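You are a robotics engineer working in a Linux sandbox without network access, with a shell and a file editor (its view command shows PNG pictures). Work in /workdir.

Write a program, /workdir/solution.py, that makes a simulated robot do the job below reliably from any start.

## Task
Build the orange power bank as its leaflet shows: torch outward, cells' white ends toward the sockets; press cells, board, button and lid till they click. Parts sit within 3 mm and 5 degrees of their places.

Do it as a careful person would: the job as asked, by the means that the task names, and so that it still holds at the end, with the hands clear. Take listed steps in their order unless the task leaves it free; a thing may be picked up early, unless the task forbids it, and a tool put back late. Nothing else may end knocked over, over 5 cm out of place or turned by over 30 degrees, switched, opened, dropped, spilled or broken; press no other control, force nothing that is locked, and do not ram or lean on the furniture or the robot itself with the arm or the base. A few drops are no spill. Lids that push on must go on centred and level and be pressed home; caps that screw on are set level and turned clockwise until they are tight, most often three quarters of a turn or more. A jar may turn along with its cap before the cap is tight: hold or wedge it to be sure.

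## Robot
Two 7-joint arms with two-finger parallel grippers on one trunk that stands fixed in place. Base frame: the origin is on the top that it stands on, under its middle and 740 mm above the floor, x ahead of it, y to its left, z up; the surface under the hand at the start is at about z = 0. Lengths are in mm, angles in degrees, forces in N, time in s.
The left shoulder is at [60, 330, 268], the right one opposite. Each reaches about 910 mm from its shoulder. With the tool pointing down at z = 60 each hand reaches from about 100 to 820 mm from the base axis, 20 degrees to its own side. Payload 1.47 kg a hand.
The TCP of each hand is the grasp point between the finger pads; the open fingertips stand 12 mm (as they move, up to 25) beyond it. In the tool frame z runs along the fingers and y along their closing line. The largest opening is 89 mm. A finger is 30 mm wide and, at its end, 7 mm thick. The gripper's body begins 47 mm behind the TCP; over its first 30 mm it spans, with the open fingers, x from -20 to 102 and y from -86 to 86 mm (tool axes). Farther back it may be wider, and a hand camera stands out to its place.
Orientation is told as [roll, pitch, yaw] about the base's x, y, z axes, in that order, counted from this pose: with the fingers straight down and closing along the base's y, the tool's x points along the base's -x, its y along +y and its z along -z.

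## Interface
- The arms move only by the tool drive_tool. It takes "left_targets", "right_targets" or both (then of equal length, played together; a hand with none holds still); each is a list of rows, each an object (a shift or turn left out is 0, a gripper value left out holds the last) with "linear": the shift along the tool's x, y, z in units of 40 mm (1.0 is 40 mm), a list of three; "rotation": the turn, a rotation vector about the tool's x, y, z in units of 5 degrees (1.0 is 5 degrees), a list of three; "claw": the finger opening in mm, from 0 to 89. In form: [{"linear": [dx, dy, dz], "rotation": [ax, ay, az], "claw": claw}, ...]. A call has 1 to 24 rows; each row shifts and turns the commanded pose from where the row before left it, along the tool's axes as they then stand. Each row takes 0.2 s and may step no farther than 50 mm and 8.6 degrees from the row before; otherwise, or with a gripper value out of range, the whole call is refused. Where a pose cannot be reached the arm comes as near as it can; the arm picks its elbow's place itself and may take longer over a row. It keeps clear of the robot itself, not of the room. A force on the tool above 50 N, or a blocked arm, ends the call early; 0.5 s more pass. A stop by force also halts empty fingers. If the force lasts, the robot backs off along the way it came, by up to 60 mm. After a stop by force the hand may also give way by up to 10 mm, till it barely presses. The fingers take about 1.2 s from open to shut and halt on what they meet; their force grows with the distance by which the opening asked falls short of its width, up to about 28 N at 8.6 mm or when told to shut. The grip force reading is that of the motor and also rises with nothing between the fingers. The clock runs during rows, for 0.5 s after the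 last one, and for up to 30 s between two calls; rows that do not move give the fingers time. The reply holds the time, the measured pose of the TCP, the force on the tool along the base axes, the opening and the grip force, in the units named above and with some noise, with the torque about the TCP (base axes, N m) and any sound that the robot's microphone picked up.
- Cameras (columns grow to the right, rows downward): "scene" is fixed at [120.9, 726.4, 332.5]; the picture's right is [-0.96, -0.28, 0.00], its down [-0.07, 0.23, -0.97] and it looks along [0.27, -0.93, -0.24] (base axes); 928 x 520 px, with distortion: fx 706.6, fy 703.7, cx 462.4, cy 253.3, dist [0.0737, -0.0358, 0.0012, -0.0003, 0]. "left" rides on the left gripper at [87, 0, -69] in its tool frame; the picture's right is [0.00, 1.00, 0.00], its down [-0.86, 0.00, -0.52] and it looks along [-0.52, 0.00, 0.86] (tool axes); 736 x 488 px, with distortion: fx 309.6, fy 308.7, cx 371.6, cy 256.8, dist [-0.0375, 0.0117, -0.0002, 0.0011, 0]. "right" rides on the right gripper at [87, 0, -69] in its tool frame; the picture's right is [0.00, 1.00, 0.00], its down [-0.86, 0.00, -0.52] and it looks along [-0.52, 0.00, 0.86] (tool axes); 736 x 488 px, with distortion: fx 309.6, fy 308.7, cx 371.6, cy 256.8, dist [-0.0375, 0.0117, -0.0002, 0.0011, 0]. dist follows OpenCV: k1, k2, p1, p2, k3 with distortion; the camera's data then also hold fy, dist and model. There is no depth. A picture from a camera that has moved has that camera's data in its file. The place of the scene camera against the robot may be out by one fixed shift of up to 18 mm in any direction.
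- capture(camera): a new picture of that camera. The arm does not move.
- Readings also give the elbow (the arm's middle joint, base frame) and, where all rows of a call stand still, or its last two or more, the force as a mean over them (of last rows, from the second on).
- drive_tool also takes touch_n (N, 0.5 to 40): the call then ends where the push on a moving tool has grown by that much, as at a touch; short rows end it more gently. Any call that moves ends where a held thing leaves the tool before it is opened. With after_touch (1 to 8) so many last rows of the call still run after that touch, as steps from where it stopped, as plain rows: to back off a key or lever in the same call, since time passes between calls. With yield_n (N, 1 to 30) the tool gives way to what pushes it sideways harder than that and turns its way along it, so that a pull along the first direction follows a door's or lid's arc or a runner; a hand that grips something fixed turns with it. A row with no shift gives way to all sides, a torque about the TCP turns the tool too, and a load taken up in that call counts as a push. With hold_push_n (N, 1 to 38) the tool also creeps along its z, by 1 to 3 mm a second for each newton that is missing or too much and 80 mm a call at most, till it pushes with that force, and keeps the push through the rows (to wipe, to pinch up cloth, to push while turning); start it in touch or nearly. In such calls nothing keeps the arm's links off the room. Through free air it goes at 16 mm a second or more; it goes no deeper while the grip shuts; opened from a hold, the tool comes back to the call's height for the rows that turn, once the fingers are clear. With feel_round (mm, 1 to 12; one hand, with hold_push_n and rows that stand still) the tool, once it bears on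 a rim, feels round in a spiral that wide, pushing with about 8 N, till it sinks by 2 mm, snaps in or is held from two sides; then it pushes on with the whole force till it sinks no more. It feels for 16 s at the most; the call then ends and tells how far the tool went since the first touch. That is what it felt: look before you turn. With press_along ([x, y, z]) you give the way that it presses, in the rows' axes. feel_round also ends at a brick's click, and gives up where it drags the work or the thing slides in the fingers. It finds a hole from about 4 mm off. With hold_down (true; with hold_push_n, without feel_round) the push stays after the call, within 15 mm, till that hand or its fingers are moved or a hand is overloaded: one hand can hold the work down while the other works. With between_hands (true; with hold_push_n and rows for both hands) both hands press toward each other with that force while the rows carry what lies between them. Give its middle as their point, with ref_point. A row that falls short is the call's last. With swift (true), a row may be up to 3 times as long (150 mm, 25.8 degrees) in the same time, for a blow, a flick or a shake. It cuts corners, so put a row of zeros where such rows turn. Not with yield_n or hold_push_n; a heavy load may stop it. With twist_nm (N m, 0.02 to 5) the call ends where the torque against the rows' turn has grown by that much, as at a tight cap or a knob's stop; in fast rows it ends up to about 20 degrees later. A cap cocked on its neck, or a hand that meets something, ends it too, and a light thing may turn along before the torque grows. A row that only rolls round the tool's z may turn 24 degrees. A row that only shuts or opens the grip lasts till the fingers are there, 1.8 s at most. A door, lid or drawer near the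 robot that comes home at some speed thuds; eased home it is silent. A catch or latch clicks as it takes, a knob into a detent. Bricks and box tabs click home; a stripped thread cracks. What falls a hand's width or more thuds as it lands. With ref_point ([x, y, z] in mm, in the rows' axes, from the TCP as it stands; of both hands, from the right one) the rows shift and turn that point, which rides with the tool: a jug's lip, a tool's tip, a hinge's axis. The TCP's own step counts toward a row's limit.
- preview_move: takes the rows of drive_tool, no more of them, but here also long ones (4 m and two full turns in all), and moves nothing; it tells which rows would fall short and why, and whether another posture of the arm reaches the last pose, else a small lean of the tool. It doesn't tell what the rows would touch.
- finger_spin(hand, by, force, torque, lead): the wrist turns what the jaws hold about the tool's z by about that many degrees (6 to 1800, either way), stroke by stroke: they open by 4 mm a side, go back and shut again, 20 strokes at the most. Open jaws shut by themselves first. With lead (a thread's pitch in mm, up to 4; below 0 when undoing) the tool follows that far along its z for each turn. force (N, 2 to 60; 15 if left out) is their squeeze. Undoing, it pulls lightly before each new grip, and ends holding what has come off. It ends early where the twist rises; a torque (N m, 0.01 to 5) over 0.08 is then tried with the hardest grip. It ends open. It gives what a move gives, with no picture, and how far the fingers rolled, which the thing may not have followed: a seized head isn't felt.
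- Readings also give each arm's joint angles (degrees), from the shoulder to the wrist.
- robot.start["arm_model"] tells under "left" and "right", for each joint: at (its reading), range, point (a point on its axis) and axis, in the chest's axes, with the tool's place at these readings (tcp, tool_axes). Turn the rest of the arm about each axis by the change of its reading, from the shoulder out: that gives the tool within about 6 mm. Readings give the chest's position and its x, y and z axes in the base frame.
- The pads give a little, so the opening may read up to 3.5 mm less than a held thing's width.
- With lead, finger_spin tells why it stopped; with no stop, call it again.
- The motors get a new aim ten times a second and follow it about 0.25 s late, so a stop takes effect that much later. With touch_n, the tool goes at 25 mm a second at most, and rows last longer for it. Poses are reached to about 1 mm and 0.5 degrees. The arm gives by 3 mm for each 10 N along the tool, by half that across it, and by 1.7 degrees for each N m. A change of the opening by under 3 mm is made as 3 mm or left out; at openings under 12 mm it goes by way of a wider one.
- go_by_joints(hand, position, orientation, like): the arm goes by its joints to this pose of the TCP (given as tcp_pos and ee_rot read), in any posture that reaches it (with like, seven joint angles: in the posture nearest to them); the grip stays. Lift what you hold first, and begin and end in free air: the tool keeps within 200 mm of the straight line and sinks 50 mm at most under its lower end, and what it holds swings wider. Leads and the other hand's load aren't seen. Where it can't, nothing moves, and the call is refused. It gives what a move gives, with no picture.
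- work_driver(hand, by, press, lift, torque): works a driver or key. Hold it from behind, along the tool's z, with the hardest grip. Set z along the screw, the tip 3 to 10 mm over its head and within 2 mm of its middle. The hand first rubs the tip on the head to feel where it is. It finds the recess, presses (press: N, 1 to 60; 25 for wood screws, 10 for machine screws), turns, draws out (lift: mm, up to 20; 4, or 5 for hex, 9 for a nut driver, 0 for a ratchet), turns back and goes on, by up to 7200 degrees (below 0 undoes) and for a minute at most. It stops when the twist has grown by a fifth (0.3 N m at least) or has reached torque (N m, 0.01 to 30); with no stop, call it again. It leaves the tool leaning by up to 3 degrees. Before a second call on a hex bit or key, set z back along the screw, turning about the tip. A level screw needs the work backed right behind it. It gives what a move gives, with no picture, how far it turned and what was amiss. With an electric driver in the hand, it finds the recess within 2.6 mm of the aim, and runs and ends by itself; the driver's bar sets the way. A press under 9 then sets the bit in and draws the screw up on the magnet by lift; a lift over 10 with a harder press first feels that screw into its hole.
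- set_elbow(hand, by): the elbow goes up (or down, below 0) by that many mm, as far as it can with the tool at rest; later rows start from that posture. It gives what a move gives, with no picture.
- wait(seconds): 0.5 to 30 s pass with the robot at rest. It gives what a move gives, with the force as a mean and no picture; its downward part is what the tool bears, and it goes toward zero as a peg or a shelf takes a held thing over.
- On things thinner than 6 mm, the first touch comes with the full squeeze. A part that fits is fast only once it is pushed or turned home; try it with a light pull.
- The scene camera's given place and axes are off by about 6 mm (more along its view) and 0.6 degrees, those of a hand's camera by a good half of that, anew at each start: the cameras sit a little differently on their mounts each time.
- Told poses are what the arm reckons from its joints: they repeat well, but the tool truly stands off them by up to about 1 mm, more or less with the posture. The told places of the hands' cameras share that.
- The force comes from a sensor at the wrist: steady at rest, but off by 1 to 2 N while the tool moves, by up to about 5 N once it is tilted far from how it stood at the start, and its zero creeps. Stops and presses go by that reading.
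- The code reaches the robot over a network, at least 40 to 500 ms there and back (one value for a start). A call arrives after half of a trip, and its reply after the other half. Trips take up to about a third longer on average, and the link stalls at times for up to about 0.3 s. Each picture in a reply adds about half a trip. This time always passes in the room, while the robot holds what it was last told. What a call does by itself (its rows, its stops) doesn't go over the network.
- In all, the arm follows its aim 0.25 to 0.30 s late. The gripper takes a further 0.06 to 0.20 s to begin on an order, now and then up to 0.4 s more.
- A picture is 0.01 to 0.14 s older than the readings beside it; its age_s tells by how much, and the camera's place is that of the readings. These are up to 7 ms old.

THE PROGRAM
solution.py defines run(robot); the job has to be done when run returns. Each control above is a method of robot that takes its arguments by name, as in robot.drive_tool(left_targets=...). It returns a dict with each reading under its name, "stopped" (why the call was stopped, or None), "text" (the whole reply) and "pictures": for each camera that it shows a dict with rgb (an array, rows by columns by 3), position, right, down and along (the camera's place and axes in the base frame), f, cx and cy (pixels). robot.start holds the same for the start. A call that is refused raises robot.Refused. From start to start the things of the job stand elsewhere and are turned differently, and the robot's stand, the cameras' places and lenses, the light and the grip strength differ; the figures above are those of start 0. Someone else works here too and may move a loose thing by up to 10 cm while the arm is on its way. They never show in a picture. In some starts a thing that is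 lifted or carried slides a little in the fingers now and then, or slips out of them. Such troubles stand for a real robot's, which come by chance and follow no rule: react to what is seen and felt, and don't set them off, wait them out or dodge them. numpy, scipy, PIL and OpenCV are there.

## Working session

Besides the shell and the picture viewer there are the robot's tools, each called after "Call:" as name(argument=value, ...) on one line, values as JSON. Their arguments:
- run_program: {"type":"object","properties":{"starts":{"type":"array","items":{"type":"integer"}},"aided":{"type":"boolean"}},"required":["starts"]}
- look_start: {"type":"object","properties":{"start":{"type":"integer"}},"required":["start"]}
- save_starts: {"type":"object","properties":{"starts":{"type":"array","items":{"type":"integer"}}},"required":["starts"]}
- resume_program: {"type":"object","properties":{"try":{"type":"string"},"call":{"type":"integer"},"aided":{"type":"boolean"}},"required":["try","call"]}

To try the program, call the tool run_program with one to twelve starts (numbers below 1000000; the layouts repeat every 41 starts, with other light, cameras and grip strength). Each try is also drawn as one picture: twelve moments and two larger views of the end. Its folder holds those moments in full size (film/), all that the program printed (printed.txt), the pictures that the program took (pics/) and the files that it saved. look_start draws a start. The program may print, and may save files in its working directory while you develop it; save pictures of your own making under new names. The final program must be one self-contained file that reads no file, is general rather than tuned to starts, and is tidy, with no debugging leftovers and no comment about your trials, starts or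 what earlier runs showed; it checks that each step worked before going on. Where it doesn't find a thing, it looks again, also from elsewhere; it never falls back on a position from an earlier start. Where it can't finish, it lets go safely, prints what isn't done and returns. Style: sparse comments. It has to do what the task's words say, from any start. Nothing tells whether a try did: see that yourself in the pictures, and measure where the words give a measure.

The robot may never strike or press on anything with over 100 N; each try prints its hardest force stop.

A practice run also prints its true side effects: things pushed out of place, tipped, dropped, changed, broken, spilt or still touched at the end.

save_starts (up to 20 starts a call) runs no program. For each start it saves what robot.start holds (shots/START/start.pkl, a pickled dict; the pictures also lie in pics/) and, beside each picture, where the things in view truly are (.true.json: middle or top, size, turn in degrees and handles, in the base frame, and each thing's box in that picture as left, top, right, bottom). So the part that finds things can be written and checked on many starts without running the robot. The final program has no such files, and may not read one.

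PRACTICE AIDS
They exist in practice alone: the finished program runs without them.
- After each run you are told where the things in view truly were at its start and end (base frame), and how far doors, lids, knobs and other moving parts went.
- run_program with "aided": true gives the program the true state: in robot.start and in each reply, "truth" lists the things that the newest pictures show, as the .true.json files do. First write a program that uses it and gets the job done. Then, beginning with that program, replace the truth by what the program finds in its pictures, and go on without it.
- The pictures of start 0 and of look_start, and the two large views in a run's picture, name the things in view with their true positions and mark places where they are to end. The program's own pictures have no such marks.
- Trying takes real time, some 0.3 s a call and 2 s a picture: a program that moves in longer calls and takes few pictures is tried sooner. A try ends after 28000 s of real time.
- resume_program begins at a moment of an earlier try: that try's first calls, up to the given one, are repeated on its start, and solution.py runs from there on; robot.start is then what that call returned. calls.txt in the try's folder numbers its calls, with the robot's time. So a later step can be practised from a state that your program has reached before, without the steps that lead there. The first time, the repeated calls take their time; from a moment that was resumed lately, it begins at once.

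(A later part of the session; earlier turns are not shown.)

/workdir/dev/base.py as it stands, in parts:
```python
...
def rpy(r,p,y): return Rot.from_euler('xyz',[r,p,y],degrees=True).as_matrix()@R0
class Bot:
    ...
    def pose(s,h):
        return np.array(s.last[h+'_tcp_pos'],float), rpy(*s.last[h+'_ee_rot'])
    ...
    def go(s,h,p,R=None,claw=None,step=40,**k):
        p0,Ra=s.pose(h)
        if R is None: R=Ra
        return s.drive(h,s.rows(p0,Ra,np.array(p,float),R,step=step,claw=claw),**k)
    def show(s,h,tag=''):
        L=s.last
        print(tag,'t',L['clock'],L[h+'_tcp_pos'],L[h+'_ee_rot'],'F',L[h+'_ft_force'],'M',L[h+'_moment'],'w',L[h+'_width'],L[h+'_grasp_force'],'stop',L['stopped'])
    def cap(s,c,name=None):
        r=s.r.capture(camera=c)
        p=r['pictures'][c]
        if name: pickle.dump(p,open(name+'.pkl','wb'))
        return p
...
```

View /tmp/l7.png

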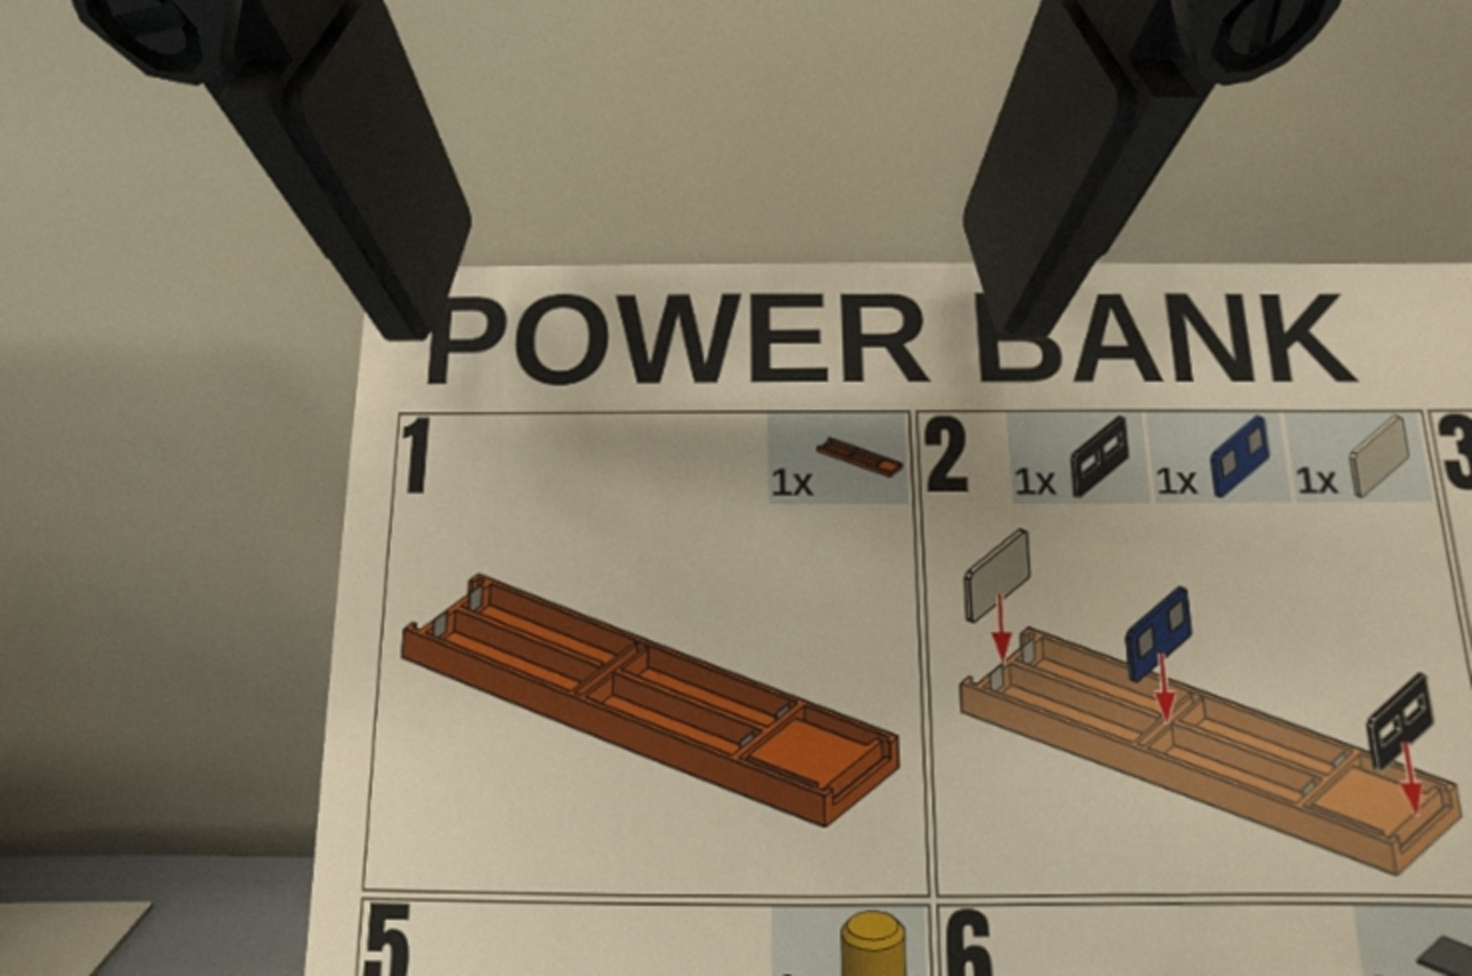

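View /tmp/l5.png

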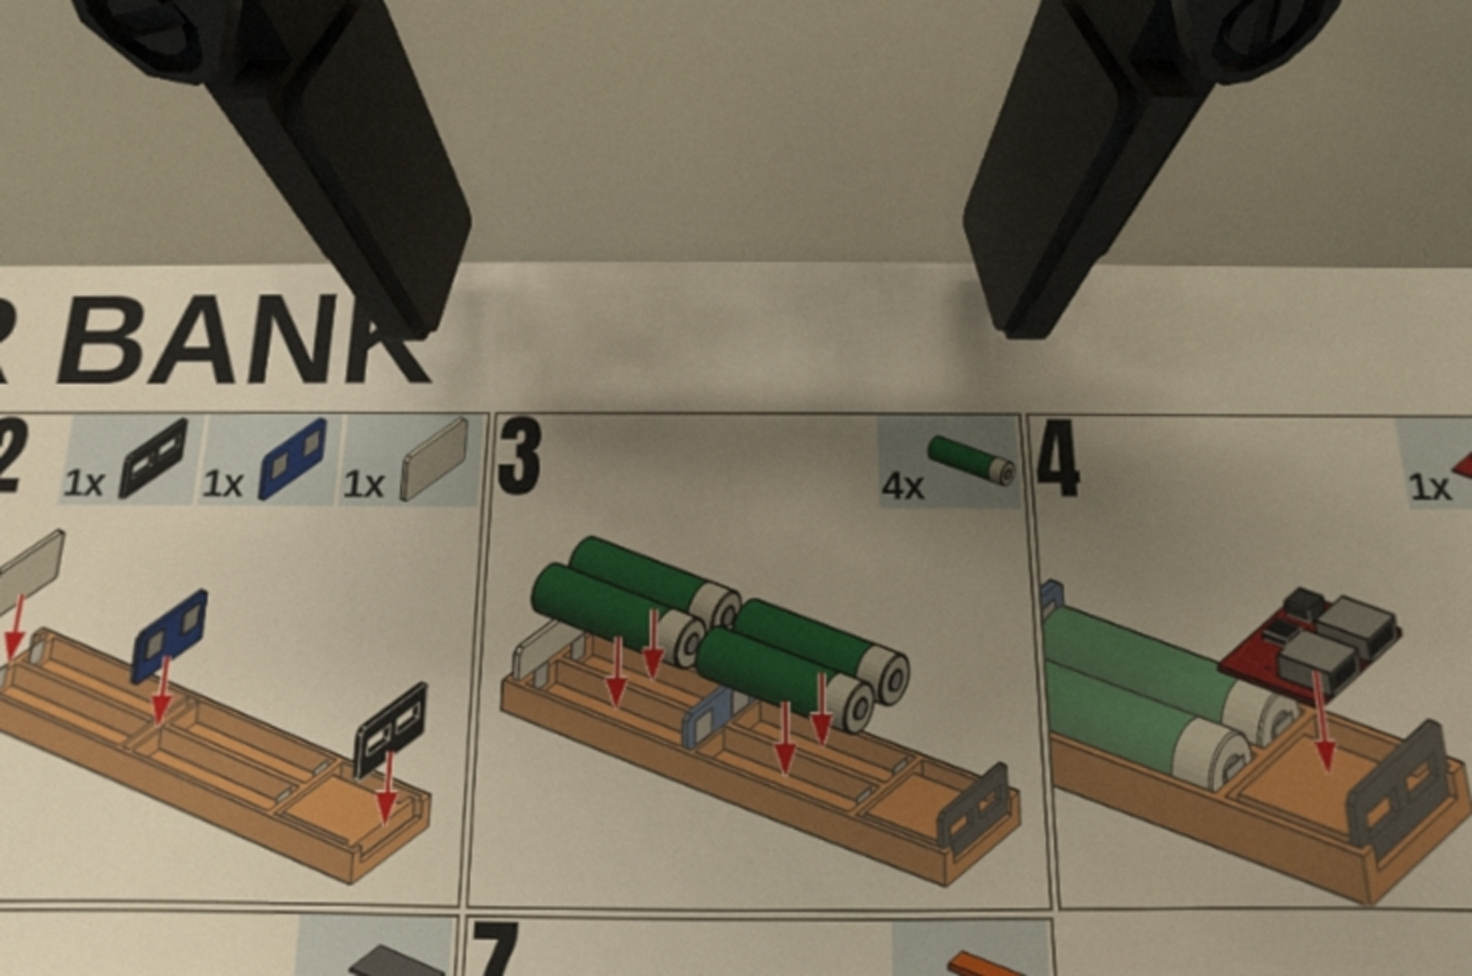

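View /tmp/l3.png

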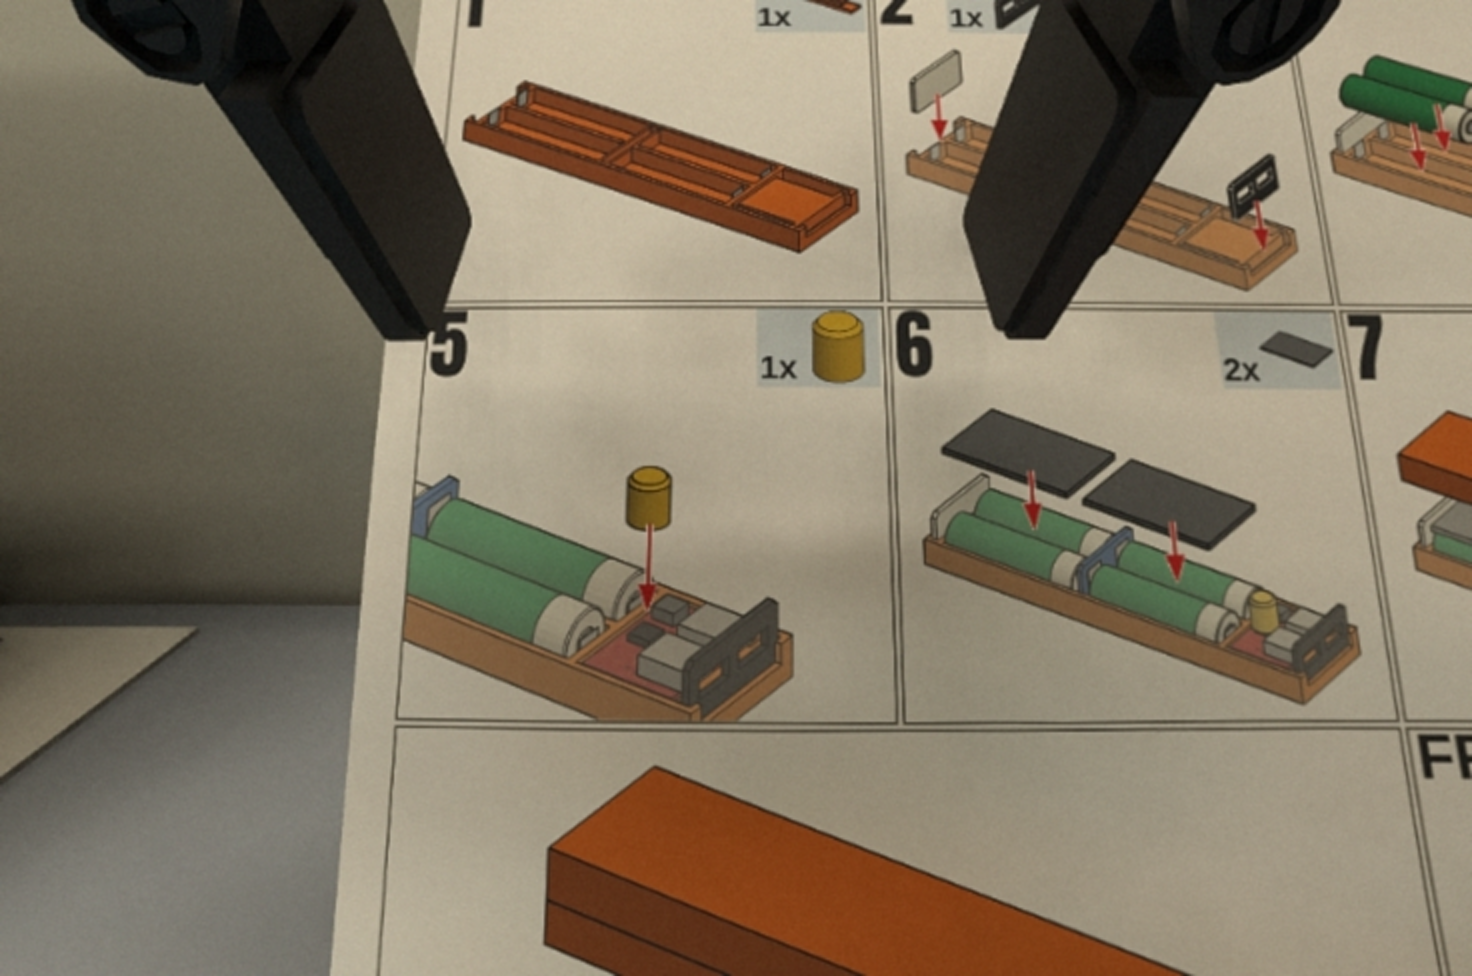

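View /tmp/l1.png

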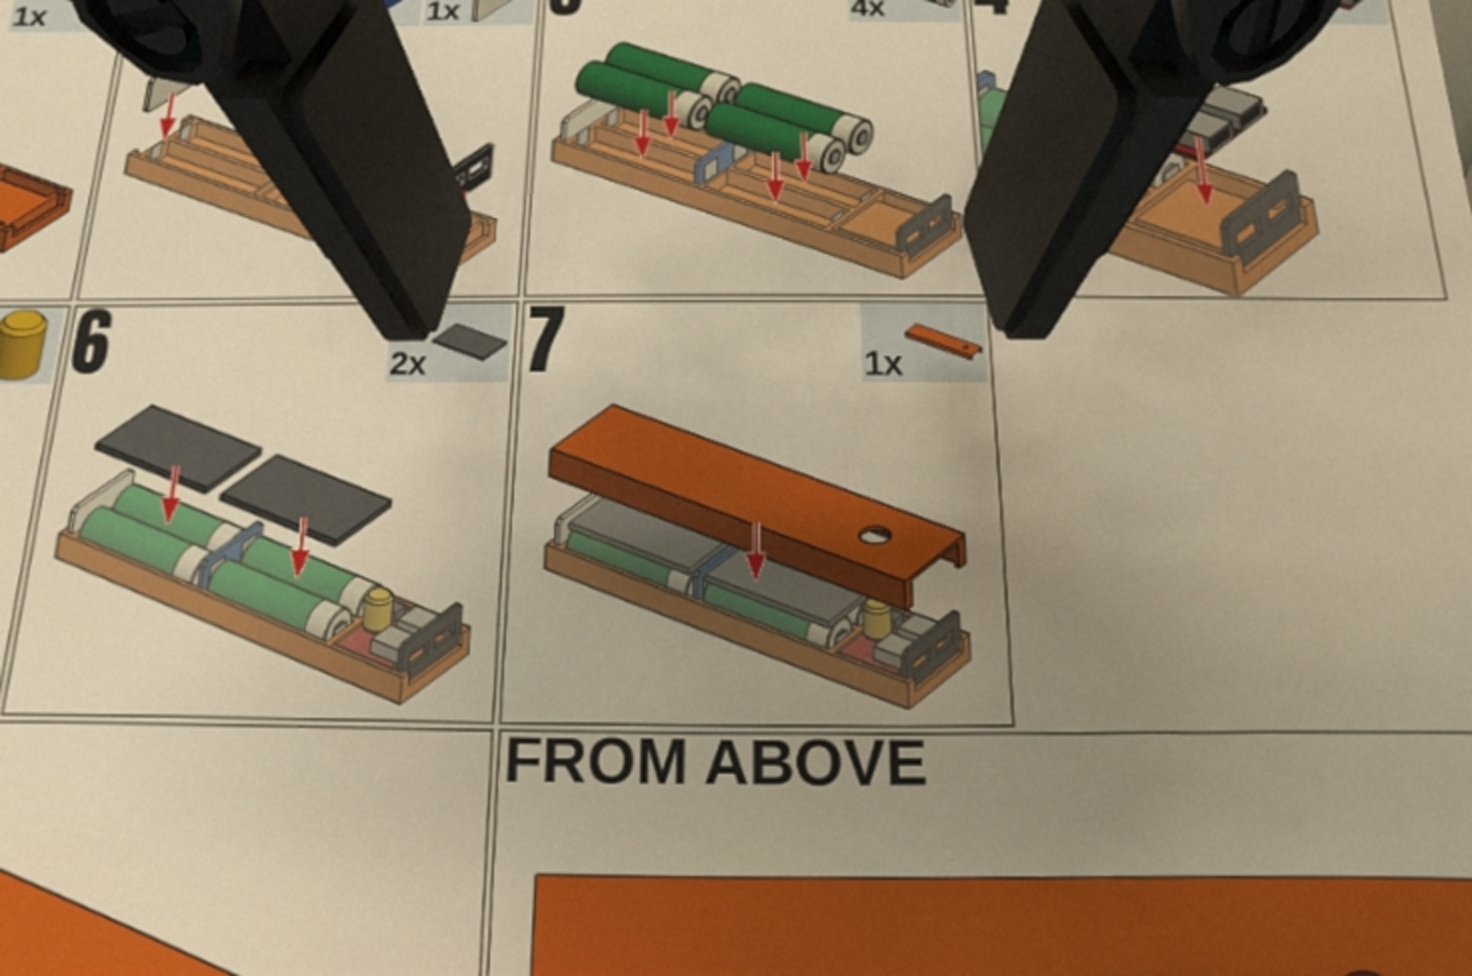

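```bash
cd /workdir; cat > dev/e2.py <<'E'
def run(robot):
    b=Bot(robot)
    print(robot.start['truth'])
    b.go('left',[300,300,320])
    def view(t,yaw,pitch,dist,name):
        R=rpy(0,pitch,yaw)
        p0,_=b.pose('right')
        cam=np.array([87,0,-69.]); al=np.array([-.52,0,.86]); al/=np.linalg.norm(al)
        p=np.array(t)-R@(cam+al*dist)
        b.go('right',p+[0,0,50],R)
        b.go('right',p,R); b.go('right',p,R); b.show('right',name)
        b.cap('right',name)
        b.go('right',p+[0,0,50],R)
    c=np.array([265,-91,6.]); u=np.array([np.cos(np.radians(-22)),np.sin(np.radians(-22)),0])
    view(c,68,31,160,'shell_top')
    for i,s in enumerate((-85,-15,75)):
        view(c+u*s,68,31,150,f'shell_top{i}')
        view(c+u*s,68,-10,125,f'shell_side{i}')
        view(c+u*s,-22,-10,125,f'shell_along{i}')
    view([200,-310,15],6,31,150,'plates_top')
    view([197,-272,15],-84,-10,125,'plates_a')
    view([204,-348,15],96,-10,125,'plates_b')
    view([200,-310,15],96,-10,125,'plates_c')
    view([200,-310,15],6,-10,125,'plates_d')
    view([299,-207,17],8,31,140,'board_top')
    view([299,-207,17],8,-10,125,'board_a')
    view([299,-207,17],98,-10,125,'board_b')
    view([299,-207,17],-82,-10,125,'board_c')
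    view([342,-270,7],0,-10,125,'button')
    view([445,-305,15],0,31,150,'pads_top')
    view([414,-305,15],0,-10,125,'pads_a')
    view([449,-82,7],19,31,160,'lid_top')
    view([203,-30,9],72,-10,135,'cell')
E
cat dev/base.py dev/e2.py > solution.py
```

```text
(no output)
```

Call:
run_program(starts=[0], aided=true)

```text
start 0: the program ran to its end; ended at 108 s after 121 calls; force stops 0; side effects: pressed on wallx- with the arm or base; picture: runs/004_start0/film.png
truly, at the start (base frame, mm): orange bank shell middle [265.0, -91.0, 6.0], turned -22.0 degrees; white torch plate middle [197.0, -272.0, 15.0], turned -84.0 degrees; blue contact plate middle [200.0, -310.0, 15.0], turned -84.0 degrees; black socket plate middle [204.0, -348.0, 15.0], turned -84.0 degrees; grey foam pad middle [414.0, -305.0, 15.0], turned -90.0 degrees; grey foam pad middle [476.0, -305.0, 15.0], turned -90.0 degrees; green battery cell middle [274.0, 172.0, 9.0], turned -159.0 degrees; green battery cell middle [124.0, -39.0, 9.0], turned 173.0 degrees; green battery cell middle [203.0, -30.0, 9.0], turned -18.0 degrees; green battery cell middle [360.0, 73.0, 9.0], turned -111.0 degrees; red power board middle [299.0, -207.0, 17.0], turned -82.0 degrees; yellow push button middle [342.0, -270.0, 7.0], turned -123.0 degrees; orange bank lid middle [449.0, -82.0, 7.0], turned -71.0 degrees; foam pad rest middle [445.0, -305.0, 7.0], turned -90.0 degrees; power board rest middle [299.0, -206.0, 7.0], turned -82.0 degrees; leaflet middle [615.0, -147.0, 133.0], turned -91.0 degrees
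truly, at the end (base frame, mm): orange bank shell middle [265.0, -91.0, 6.0], turned -22.0 degrees; white torch plate middle [197.0, -272.0, 15.0], turned -84.0 degrees; blue contact plate middle [200.0, -310.0, 15.0], turned -84.0 degrees; black socket plate middle [204.0, -348.0, 15.0], turned -84.0 degrees; grey foam pad middle [414.0, -305.0, 15.0], turned -90.0 degrees; grey foam pad middle [476.0, -305.0, 15.0], turned -90.0 degrees; green battery cell middle [274.0, 172.0, 9.0], turned -159.0 degrees; green battery cell middle [124.0, -39.0, 9.0], turned 173.0 degrees; green battery cell middle [203.0, -30.0, 9.0], turned -18.0 degrees; green battery cell middle [360.0, 73.0, 9.0], turned -111.0 degrees; red power board middle [299.0, -207.0, 17.0], turned -82.0 degrees; yellow push button middle [342.0, -270.0, 7.0], turned -123.0 degrees; orange bank lid middle [449.0, -82.0, 7.0], turned -71.0 degrees; white cell rest middle [229.0, 46.0, 3.0], turned -105.0 degrees; power board rest middle [299.0, -206.0, 7.0], turned -82.0 degrees; grey plate rest middle [200.0, -310.0, 5.0], turned -84.0 degrees
 69.0 [287.6, -42.6, 94.2] [-3.5, 5.5, 47.9] F [0.0, -0.1, 0.0] M [0.01, 0.0, -0.01] w 88.8 0.2 stop stopped in row 2 (right hand): the arm was blocked (upper arm on something outside); the commanded pose is now the measured one
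plates_d t 72.4 [283.5, -44.0, 92.1] [-3.5, 5.6, 48.7] F [-0.1, 0.0, 0.2] M [0.01, -0.01, -0.01] w 88.8 0.1 stop stopped in row 2 (right hand): the arm was blocked (upper arm on something outside); the commanded pose is now the measured one
board_top t 75.8 [278.5, -46.9, 89.8] [-3.1, 6.7, 47.9] F [-0.1, 0.2, 0.1] M [-0.02, -0.02, 0.0] w 88.8 0.1 stop stopped in row 2 (right hand): the arm was blocked (upper arm on something outside); the commanded pose is now the measured one
board_a t 79.3 [274.7, -47.8, 88.4] [-3.1, 6.9, 47.7] F [-0.2, 0.1, 0.1] M [-0.02, -0.04, 0.0] w 88.8 0.2 stop stopped in row 2 (right hand): the arm was blocked (upper arm on something outside); the commanded pose is now the measured one
board_b t 82.7 [272.1, -49.3, 86.1] [-3.2, 6.9, 49.8] F [-0.3, -0.1, 0.1] M [0.01, -0.04, -0.01] w 88.8 0.1 stop stopped in row 2 (right hand): the arm was blocked (upper arm on something outside); the commanded pose is now the measured one
board_c t 86.2 [264.6, -49.7, 84.4] [-3.3, 6.7, 48.0] F [-0.1, 0.1, 0.1] M [-0.02, -0.02, 0.0] w 88.8 0.1 stop stopped in row 2 (right hand): the arm was blocked (upper arm on something outside); the commanded pose is now the measured one
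button t 89.7 [263.0, -50.0, 82.2] [-3.3, 6.5, 47.1] F [-0.1, 0.2, 0.3] M [-0.02, -0.02, 0.0] w 88.8 0.1 stop stopped in row 2 (right hand): the arm was blocked (upper arm on something outside); the commanded pose is now the measured one
pads_top t 93.1 [262.4, -52.3, 81.0] [-3.2, 7.3, 47.0] F [-0.2, 0.0, -0.1] M [0.0, -0.04, 0.01] w 88.8 0.0 stop stopped in row 2 (right hand): the arm was blocked (upper arm on something outside); the commanded pose is now the measured one
pads_a t 96.5 [260.3, -52.2, 80.4] [-3.2, 7.0, 47.3] F [0.0, 0.2, 0.4] M [-0.03, 0.0, -0.01] w 88.8 0.1 stop stopped in row 2 (right hand): the arm was blocked (upper arm on something outside); the commanded pose is now the measured one
lid_top t 101.1 [486.1, -69.9, 63.4] [0.4, 30.5, 19.1] F [-0.5, -0.1, 0.5] M [0.02, -0.09, 0.01] w 88.8 0.1 stop None
cell t 106.5 [314.5, -21.8, 101.3] [3.9, 8.2, 51.8] F [-0.1, 0.1, 0.1] M [-0.01, -0.02, 0.0] w 88.8 0.0 stop stopped in row 2 (right hand): the arm was blocked (upper arm on something outside); the commanded pose is now the measured one
```

```bash
cd /workdir; cut -c1-260 runs/004_start0/printed.txt | head -30; head -c 1500 runs/004_start0/printed.txt; ls runs/004_start0
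```

```text
[{'name': 'orange bank shell', 'centre': [265.0, -91.0, 6.0], 'size': [188.0, 46.0, 12.0], 'yaw': -22.0, 'tilt': 0, 'foot_top_z': [0.0, 12.0]}, {'name': 'white torch plate', 'centre': [197.0, -272.0, 15.0], 'size': [2.0, 41.0, 21.0], 'yaw': -84.0, 'tilt': 0, '
shell_top t 6.8 [280.2, -55.3, 62.4] [-0.2, 30.9, 67.8] F [0.0, 0.0, -0.1] M [0.0, -0.03, 0.01] w 88.8 0.3 stop None
shell_top0 t 11.0 [201.1, -24.1, 51.6] [-0.3, 31.2, 68.0] F [-0.1, -0.1, 0.1] M [0.03, -0.01, 0.0] w 88.8 0.0 stop None
shell_side0 t 17.4 [180.4, -22.1, 64.5] [-0.9, -7.6, 71.1] F [-1.8, -2.1, -1.2] M [0.1, -0.24, -0.05] w 88.8 0.1 stop stopped in row 1 (right hand): the arm was blocked (forearm on something outside); the commanded pose is now the measured one
shell_along0 t 23.1 [200.7, -64.9, 47.3] [-0.3, -9.7, -21.9] F [-0.2, 0.2, 0.0] M [-0.03, -0.02, -0.01] w 88.8 0.1 stop None
shell_top1 t 29.3 [264.8, -50.0, 52.4] [0.2, 31.1, 68.2] F [-0.4, -0.1, 0.2] M [0.03, -0.07, 0.02] w 88.8 0.0 stop None
shell_side1 t 34.5 [258.4, -49.8, 86.7] [-0.6, 7.7, 68.5] F [0.3, 0.0, -0.2] M [0.0, 0.03, -0.02] w 88.8 0.0 stop stopped in row 2 (right hand): the arm was blocked (upper arm on something outside); the commanded pose is now the measured one
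shell_along1 t 38.1 [254.5, -49.0, 84.0] [-1.2, 6.7, 62.7] F [0.1, 0.1, -0.1] M [-0.02, 0.0, 0.0] w 88.8 0.1 stop stopped in row 2 (right hand): the arm was blocked (upper arm on something outside); the commanded pose is now the measured one
shell_top2 t 42.4 [348.5, -83.3, 52.2] [0.0, 30.8, 68.0] F [-0.4, 0.2, 0.0] M [-0.01, -0.05, 0.02] w 88.8 0.0 stop None
shell_side2 t 48.3 [342.7, -57.0, 93.6] [-1.1, 9.5, 70.2] F [-0.1, 0.0, -0.1] M [0.0, -0.03, -0.01] w 88.8 0.0 stop stopped in row 2 (right hand): the arm was blocked (forearm on something outside); the commanded pose is now the measured one
shell_along2 t 51.9 [337.0, -48.9, 95.4] [-1.5, 7.5, 66.1] F [-0.3, -0.1, -0.2] M [0.01, -0.05, 0.0] w 88.8 0.1 stop stopped in row 2 (right hand): the arm was blocked (forearm on something outside); the commanded pose is now the measured one
plates_top t 55.5 [323.7, -45.2, 101.6] [-0.9, 7.0, 63.3] F [-0.2, 0.1, 0.0] M [-0.02, -0.03, -0.01] w 88.8 0.0 stop stopped in row 2 (right hand): the arm was blocked (forearm on something outside); the commanded pose is now the measured one
plates_a t 61.9 [303.8, -30.0, 100.2] [-2.7, 5.6, 48.9] F [0.0, -0.1, -0.3] M [0.02, 0.0, -0.01] w 88.8 0.0 stop stopped in row 3 (right hand): the arm was blocked (forearm on something outside); the commanded pose is now the measured one
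plates_b t 65.7 [293.9, -41.3, 97.5] [-3.3, 5.4, 45.3] F [-0.2, -0.2, 0.0] M [0.03, -0.03, 0.0] w 88.8 0.1 stop stopped in row 2 (right hand): the arm was blocked (upper arm on something outside); the commanded pose is now the measured one
plates_c t 69.0 [287.6, -42.6, 94.2] [-3.5, 5.5, 47.9] F [0.0, -0.1, 0.0] M [0.01, 0.0, -0.01] w 88.8 0.2 stop stopped in row 2 (right hand): the arm was blocked (upper arm on something outside); the commanded pose is now the measured one
plates_d t 72.4 [283.5, -44.0, 92.1] [-3.5, 5.6, 48.7] F [-0.1, 0.0, 0.2] M [0.01, -0.01, -0.01] w 88.8 0.1 stop stopped in row 2 (right hand): the arm was blocked (upper arm on something outside); the commanded pose is now the measured one
board_top t 75.8 [278.5, -46.9, 89.8] [-3.1, 6.7, 47.9] F [-0.1, 0.2, 0.1] M [-0.02, -0.02, 0.0] w 88.8 0.1 stop stopped in row 2 (right hand): the arm was blocked (upper arm on something outside); the commanded pose is now the measured one
board_a t 79.3 [274.7, -47.8, 88.4] [-3.1, 6.9, 47.7] F [-0.2, 0.1, 0.1] M [-0.02, -0.04, 0.0] w 88.8 0.2 stop stopped in row 2 (right hand): the arm was blocked (upper arm on something outside); the commanded pose is now the measured one
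board_b t 82.7 [272.1, -49.3, 86.1] [-3.2, 6.9, 49.8] F [-0.3, -0.1, 0.1] M [0.01, -0.04, -0.01] w 88.8 0.1 stop stopped in row 2 (right hand): the arm was blocked (upper arm on something outside); the commanded pose is now the measured one
board_c t 86.2 [264.6, -49.7, 84.4] [-3.3, 6.7, 48.0] F [-0.1, 0.1, 0.1] M [-0.02, -0.02, 0.0] w 88.8 0.1 stop stopped in row 2 (right hand): the arm was blocked (upper arm on something outside); the commanded pose is now the measured one
button t 89.7 [263.0, -50.0, 82.2] [-3.3, 6.5, 47.1] F [-0.1, 0.2, 0.3] M [-0.02, -0.02, 0.0] w 88.8 0.1 stop stopped in row 2 (right hand): the arm was blocked (upper arm on something outside); the commanded pose is now the measured one
pads_top t 93.1 [262.4, -52.3, 81.0] [-3.2, 7.3, 47.0] F [-0.2, 0.0, -0.1] M [0.0, -0.04, 0.01] w 88.8 0.0 stop stopped in row 2 (right hand): the arm was blocked (upper arm on something outside); the commanded pose is now the measured one
pads_a t 96.5 [260.3, -52.2, 80.4] [-3.2, 7.0, 47.3] F [0.0, 0.2, 0.4] M [-0.03, 0.0, -0.01] w 88.8 0.1 stop stopped in row 2 (right hand): the arm was blocked (upper arm on something outside); the commanded pose is now the measured one
lid_top t 101.1 [486.1, -69.9, 63.4] [0.4, 30.5, 19.1] F [-0.5, -0.1, 0.5] M [0.02, -0.09, 0.01] w 88.8 0.1 stop None
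cell t 106.5 [314.5, -21.8, 101.3] [3.9, 8.2, 51.8] F [-0.1, 0.1, 0.1] M [-0.01, -0.02, 0.0] w 88.8 0.0 stop stopped in row 2 (right hand): the arm was blocked (upper arm on something outside); the commanded pose is now the measured one
[{'name': 'orange bank shell', 'centre': [265.0, -91.0, 6.0], 'size': [188.0, 46.0, 12.0], 'yaw': -22.0, 'tilt': 0, 'foot_top_z': [0.0, 12.0]}, {'name': 'white torch plate', 'centre': [197.0, -272.0, 15.0], 'size': [2.0, 41.0, 21.0], 'yaw': -84.0, 'tilt': 0, 'foot_top_z': [4.0, 25.0]}, {'name': 'blue contact plate', 'centre': [200.0, -310.0, 15.0], 'size': [2.0, 41.0, 21.0], 'yaw': -84.0, 'tilt': 0, 'foot_top_z': [4.0, 25.0]}, {'name': 'black socket plate', 'centre': [204.0, -348.0, 15.0], 'size': [2.0, 41.0, 21.0], 'yaw': -84.0, 'tilt': 0, 'foot_top_z': [4.0, 25.0]}, {'name': 'grey foam pad', 'centre': [414.0, -305.0, 15.0], 'size': [64.0, 39.0, 3.0], 'yaw': -90.0, 'tilt': 0, 'foot_top_z': [13.0, 16.0]}, {'name': 'grey foam pad', 'centre': [476.0, -305.0, 15.0], 'size': [64.0, 39.0, 3.0], 'yaw': -90.0, 'tilt': 0, 'foot_top_z': [13.0, 16.0]}, {'name': 'green battery cell', 'centre': [274.0, 172.0, 9.0], 'size': [64.0, 18.0, 18.0], 'yaw': -159.0, 'tilt': 0, 'foot_top_z': [0.0, 18.0]}, {'name': 'green battery cell', 'centre': [124.0, -39.0, 9.0], 'size': [64.0, 18.0, 18.0], 'yaw': 173.0, 'tilt': 108, 'foot_top_z': [-2.0, 21.0]}, {'name': 'green battery cell', 'centre': [203.0, -30.0, 9.0], 'size': [64.0, 18.0, 18.0], 'yaw': -18.0, 'tilt': 62, 'foot_top_z': [-3.0, 22.0]}, {'name': 'green battery cell', 'centre': [360.0, 73.0, 9.0], 'size': [64.0, 18.0, 18.0], 'yaw': -111.0, 'tilt': 0, 'foot_top_z': [0.0, 18.0]}, {'name': 'red power board', 'centre': [299.0, -207.0, 17.0], 'size'board_a.pkl
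board_b.pkl
board_c.pkl
board_top.pkl
button.pkl
calls.txt
cell.pkl
film
film.png
lid_top.pkl
pads_a.pkl
pads_top.pkl
pics
plates_a.pkl
plates_b.pkl
plates_c.pkl
plates_d.pkl
plates_top.pkl
printed.txt
shell_along0.pkl
shell_along1.pkl
shell_along2.pkl
shell_side0.pkl
shell_side1.pkl
shell_side2.pkl
shell_top.pkl
shell_top0.pkl
shell_top1.pkl
shell_top2.pkl
solution.py
```

View /workdir/runs/004_start0/film.png

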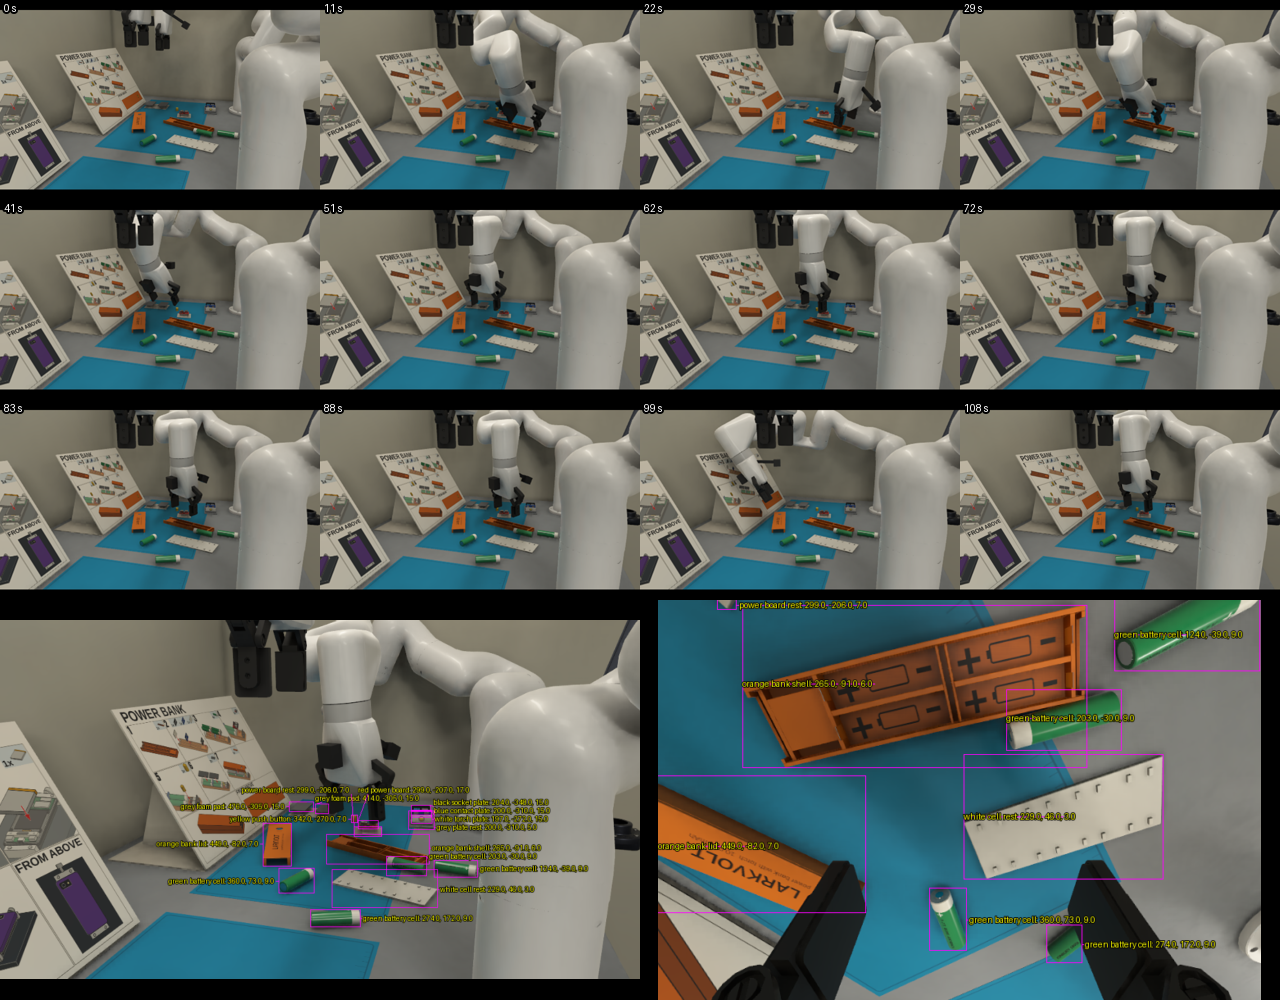

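```bash
cd /workdir; cat > dev/v.py <<'E'
import sys,pickle,cv2,numpy as np
# usage: v.py out scale file[:x0,y0,x1,y1] ...
out=sys.argv[1]; sc=float(sys.argv[2]); ims=[]
for a in sys.argv[3:]:
    f,_,c=a.partition(':')
    im=cv2.cvtColor(pickle.load(open(f,'rb'))['rgb'],cv2.COLOR_RGB2BGR) if f.endswith('pkl') else cv2.imread(f)
    if c:
        x0,y0,x1,y1=map(int,c.split(',')); im=im[y0:y1,x0:x1]
    ims.append(cv2.resize(im,None,fx=sc,fy=sc,interpolation=cv2.INTER_CUBIC))
W=1560
rows=[];cur=[]
for im in ims:
    if cur and sum(i.shape[1] for i in cur)+im.shape[1]>W: rows.append(cur);cur=[]
    cur.append(im)
rows.append(cur)
R=[]
for r in rows:
    h=max(i.shape[0] for i in r); R.append(np.hstack([cv2.copyMakeBorder(i,0,h-i.shape[0],0,0,0) for i in r]))
w=max(r.shape[1] for r in R)
cv2.imwrite(out,np.vstack([cv2.copyMakeBorder(r,0,0,0,w-r.shape[1],0) for r in R]))
E
D=runs/004_start0; python3 dev/v.py /tmp/a.png 3.5 $D/shell_top.pkl:160,180,590,340 $D/shell_top1.pkl:130,180,570,340; python3 dev/v.py /tmp/b.png 2 $D/shell_along0.pkl
```

```text
(no output)
```

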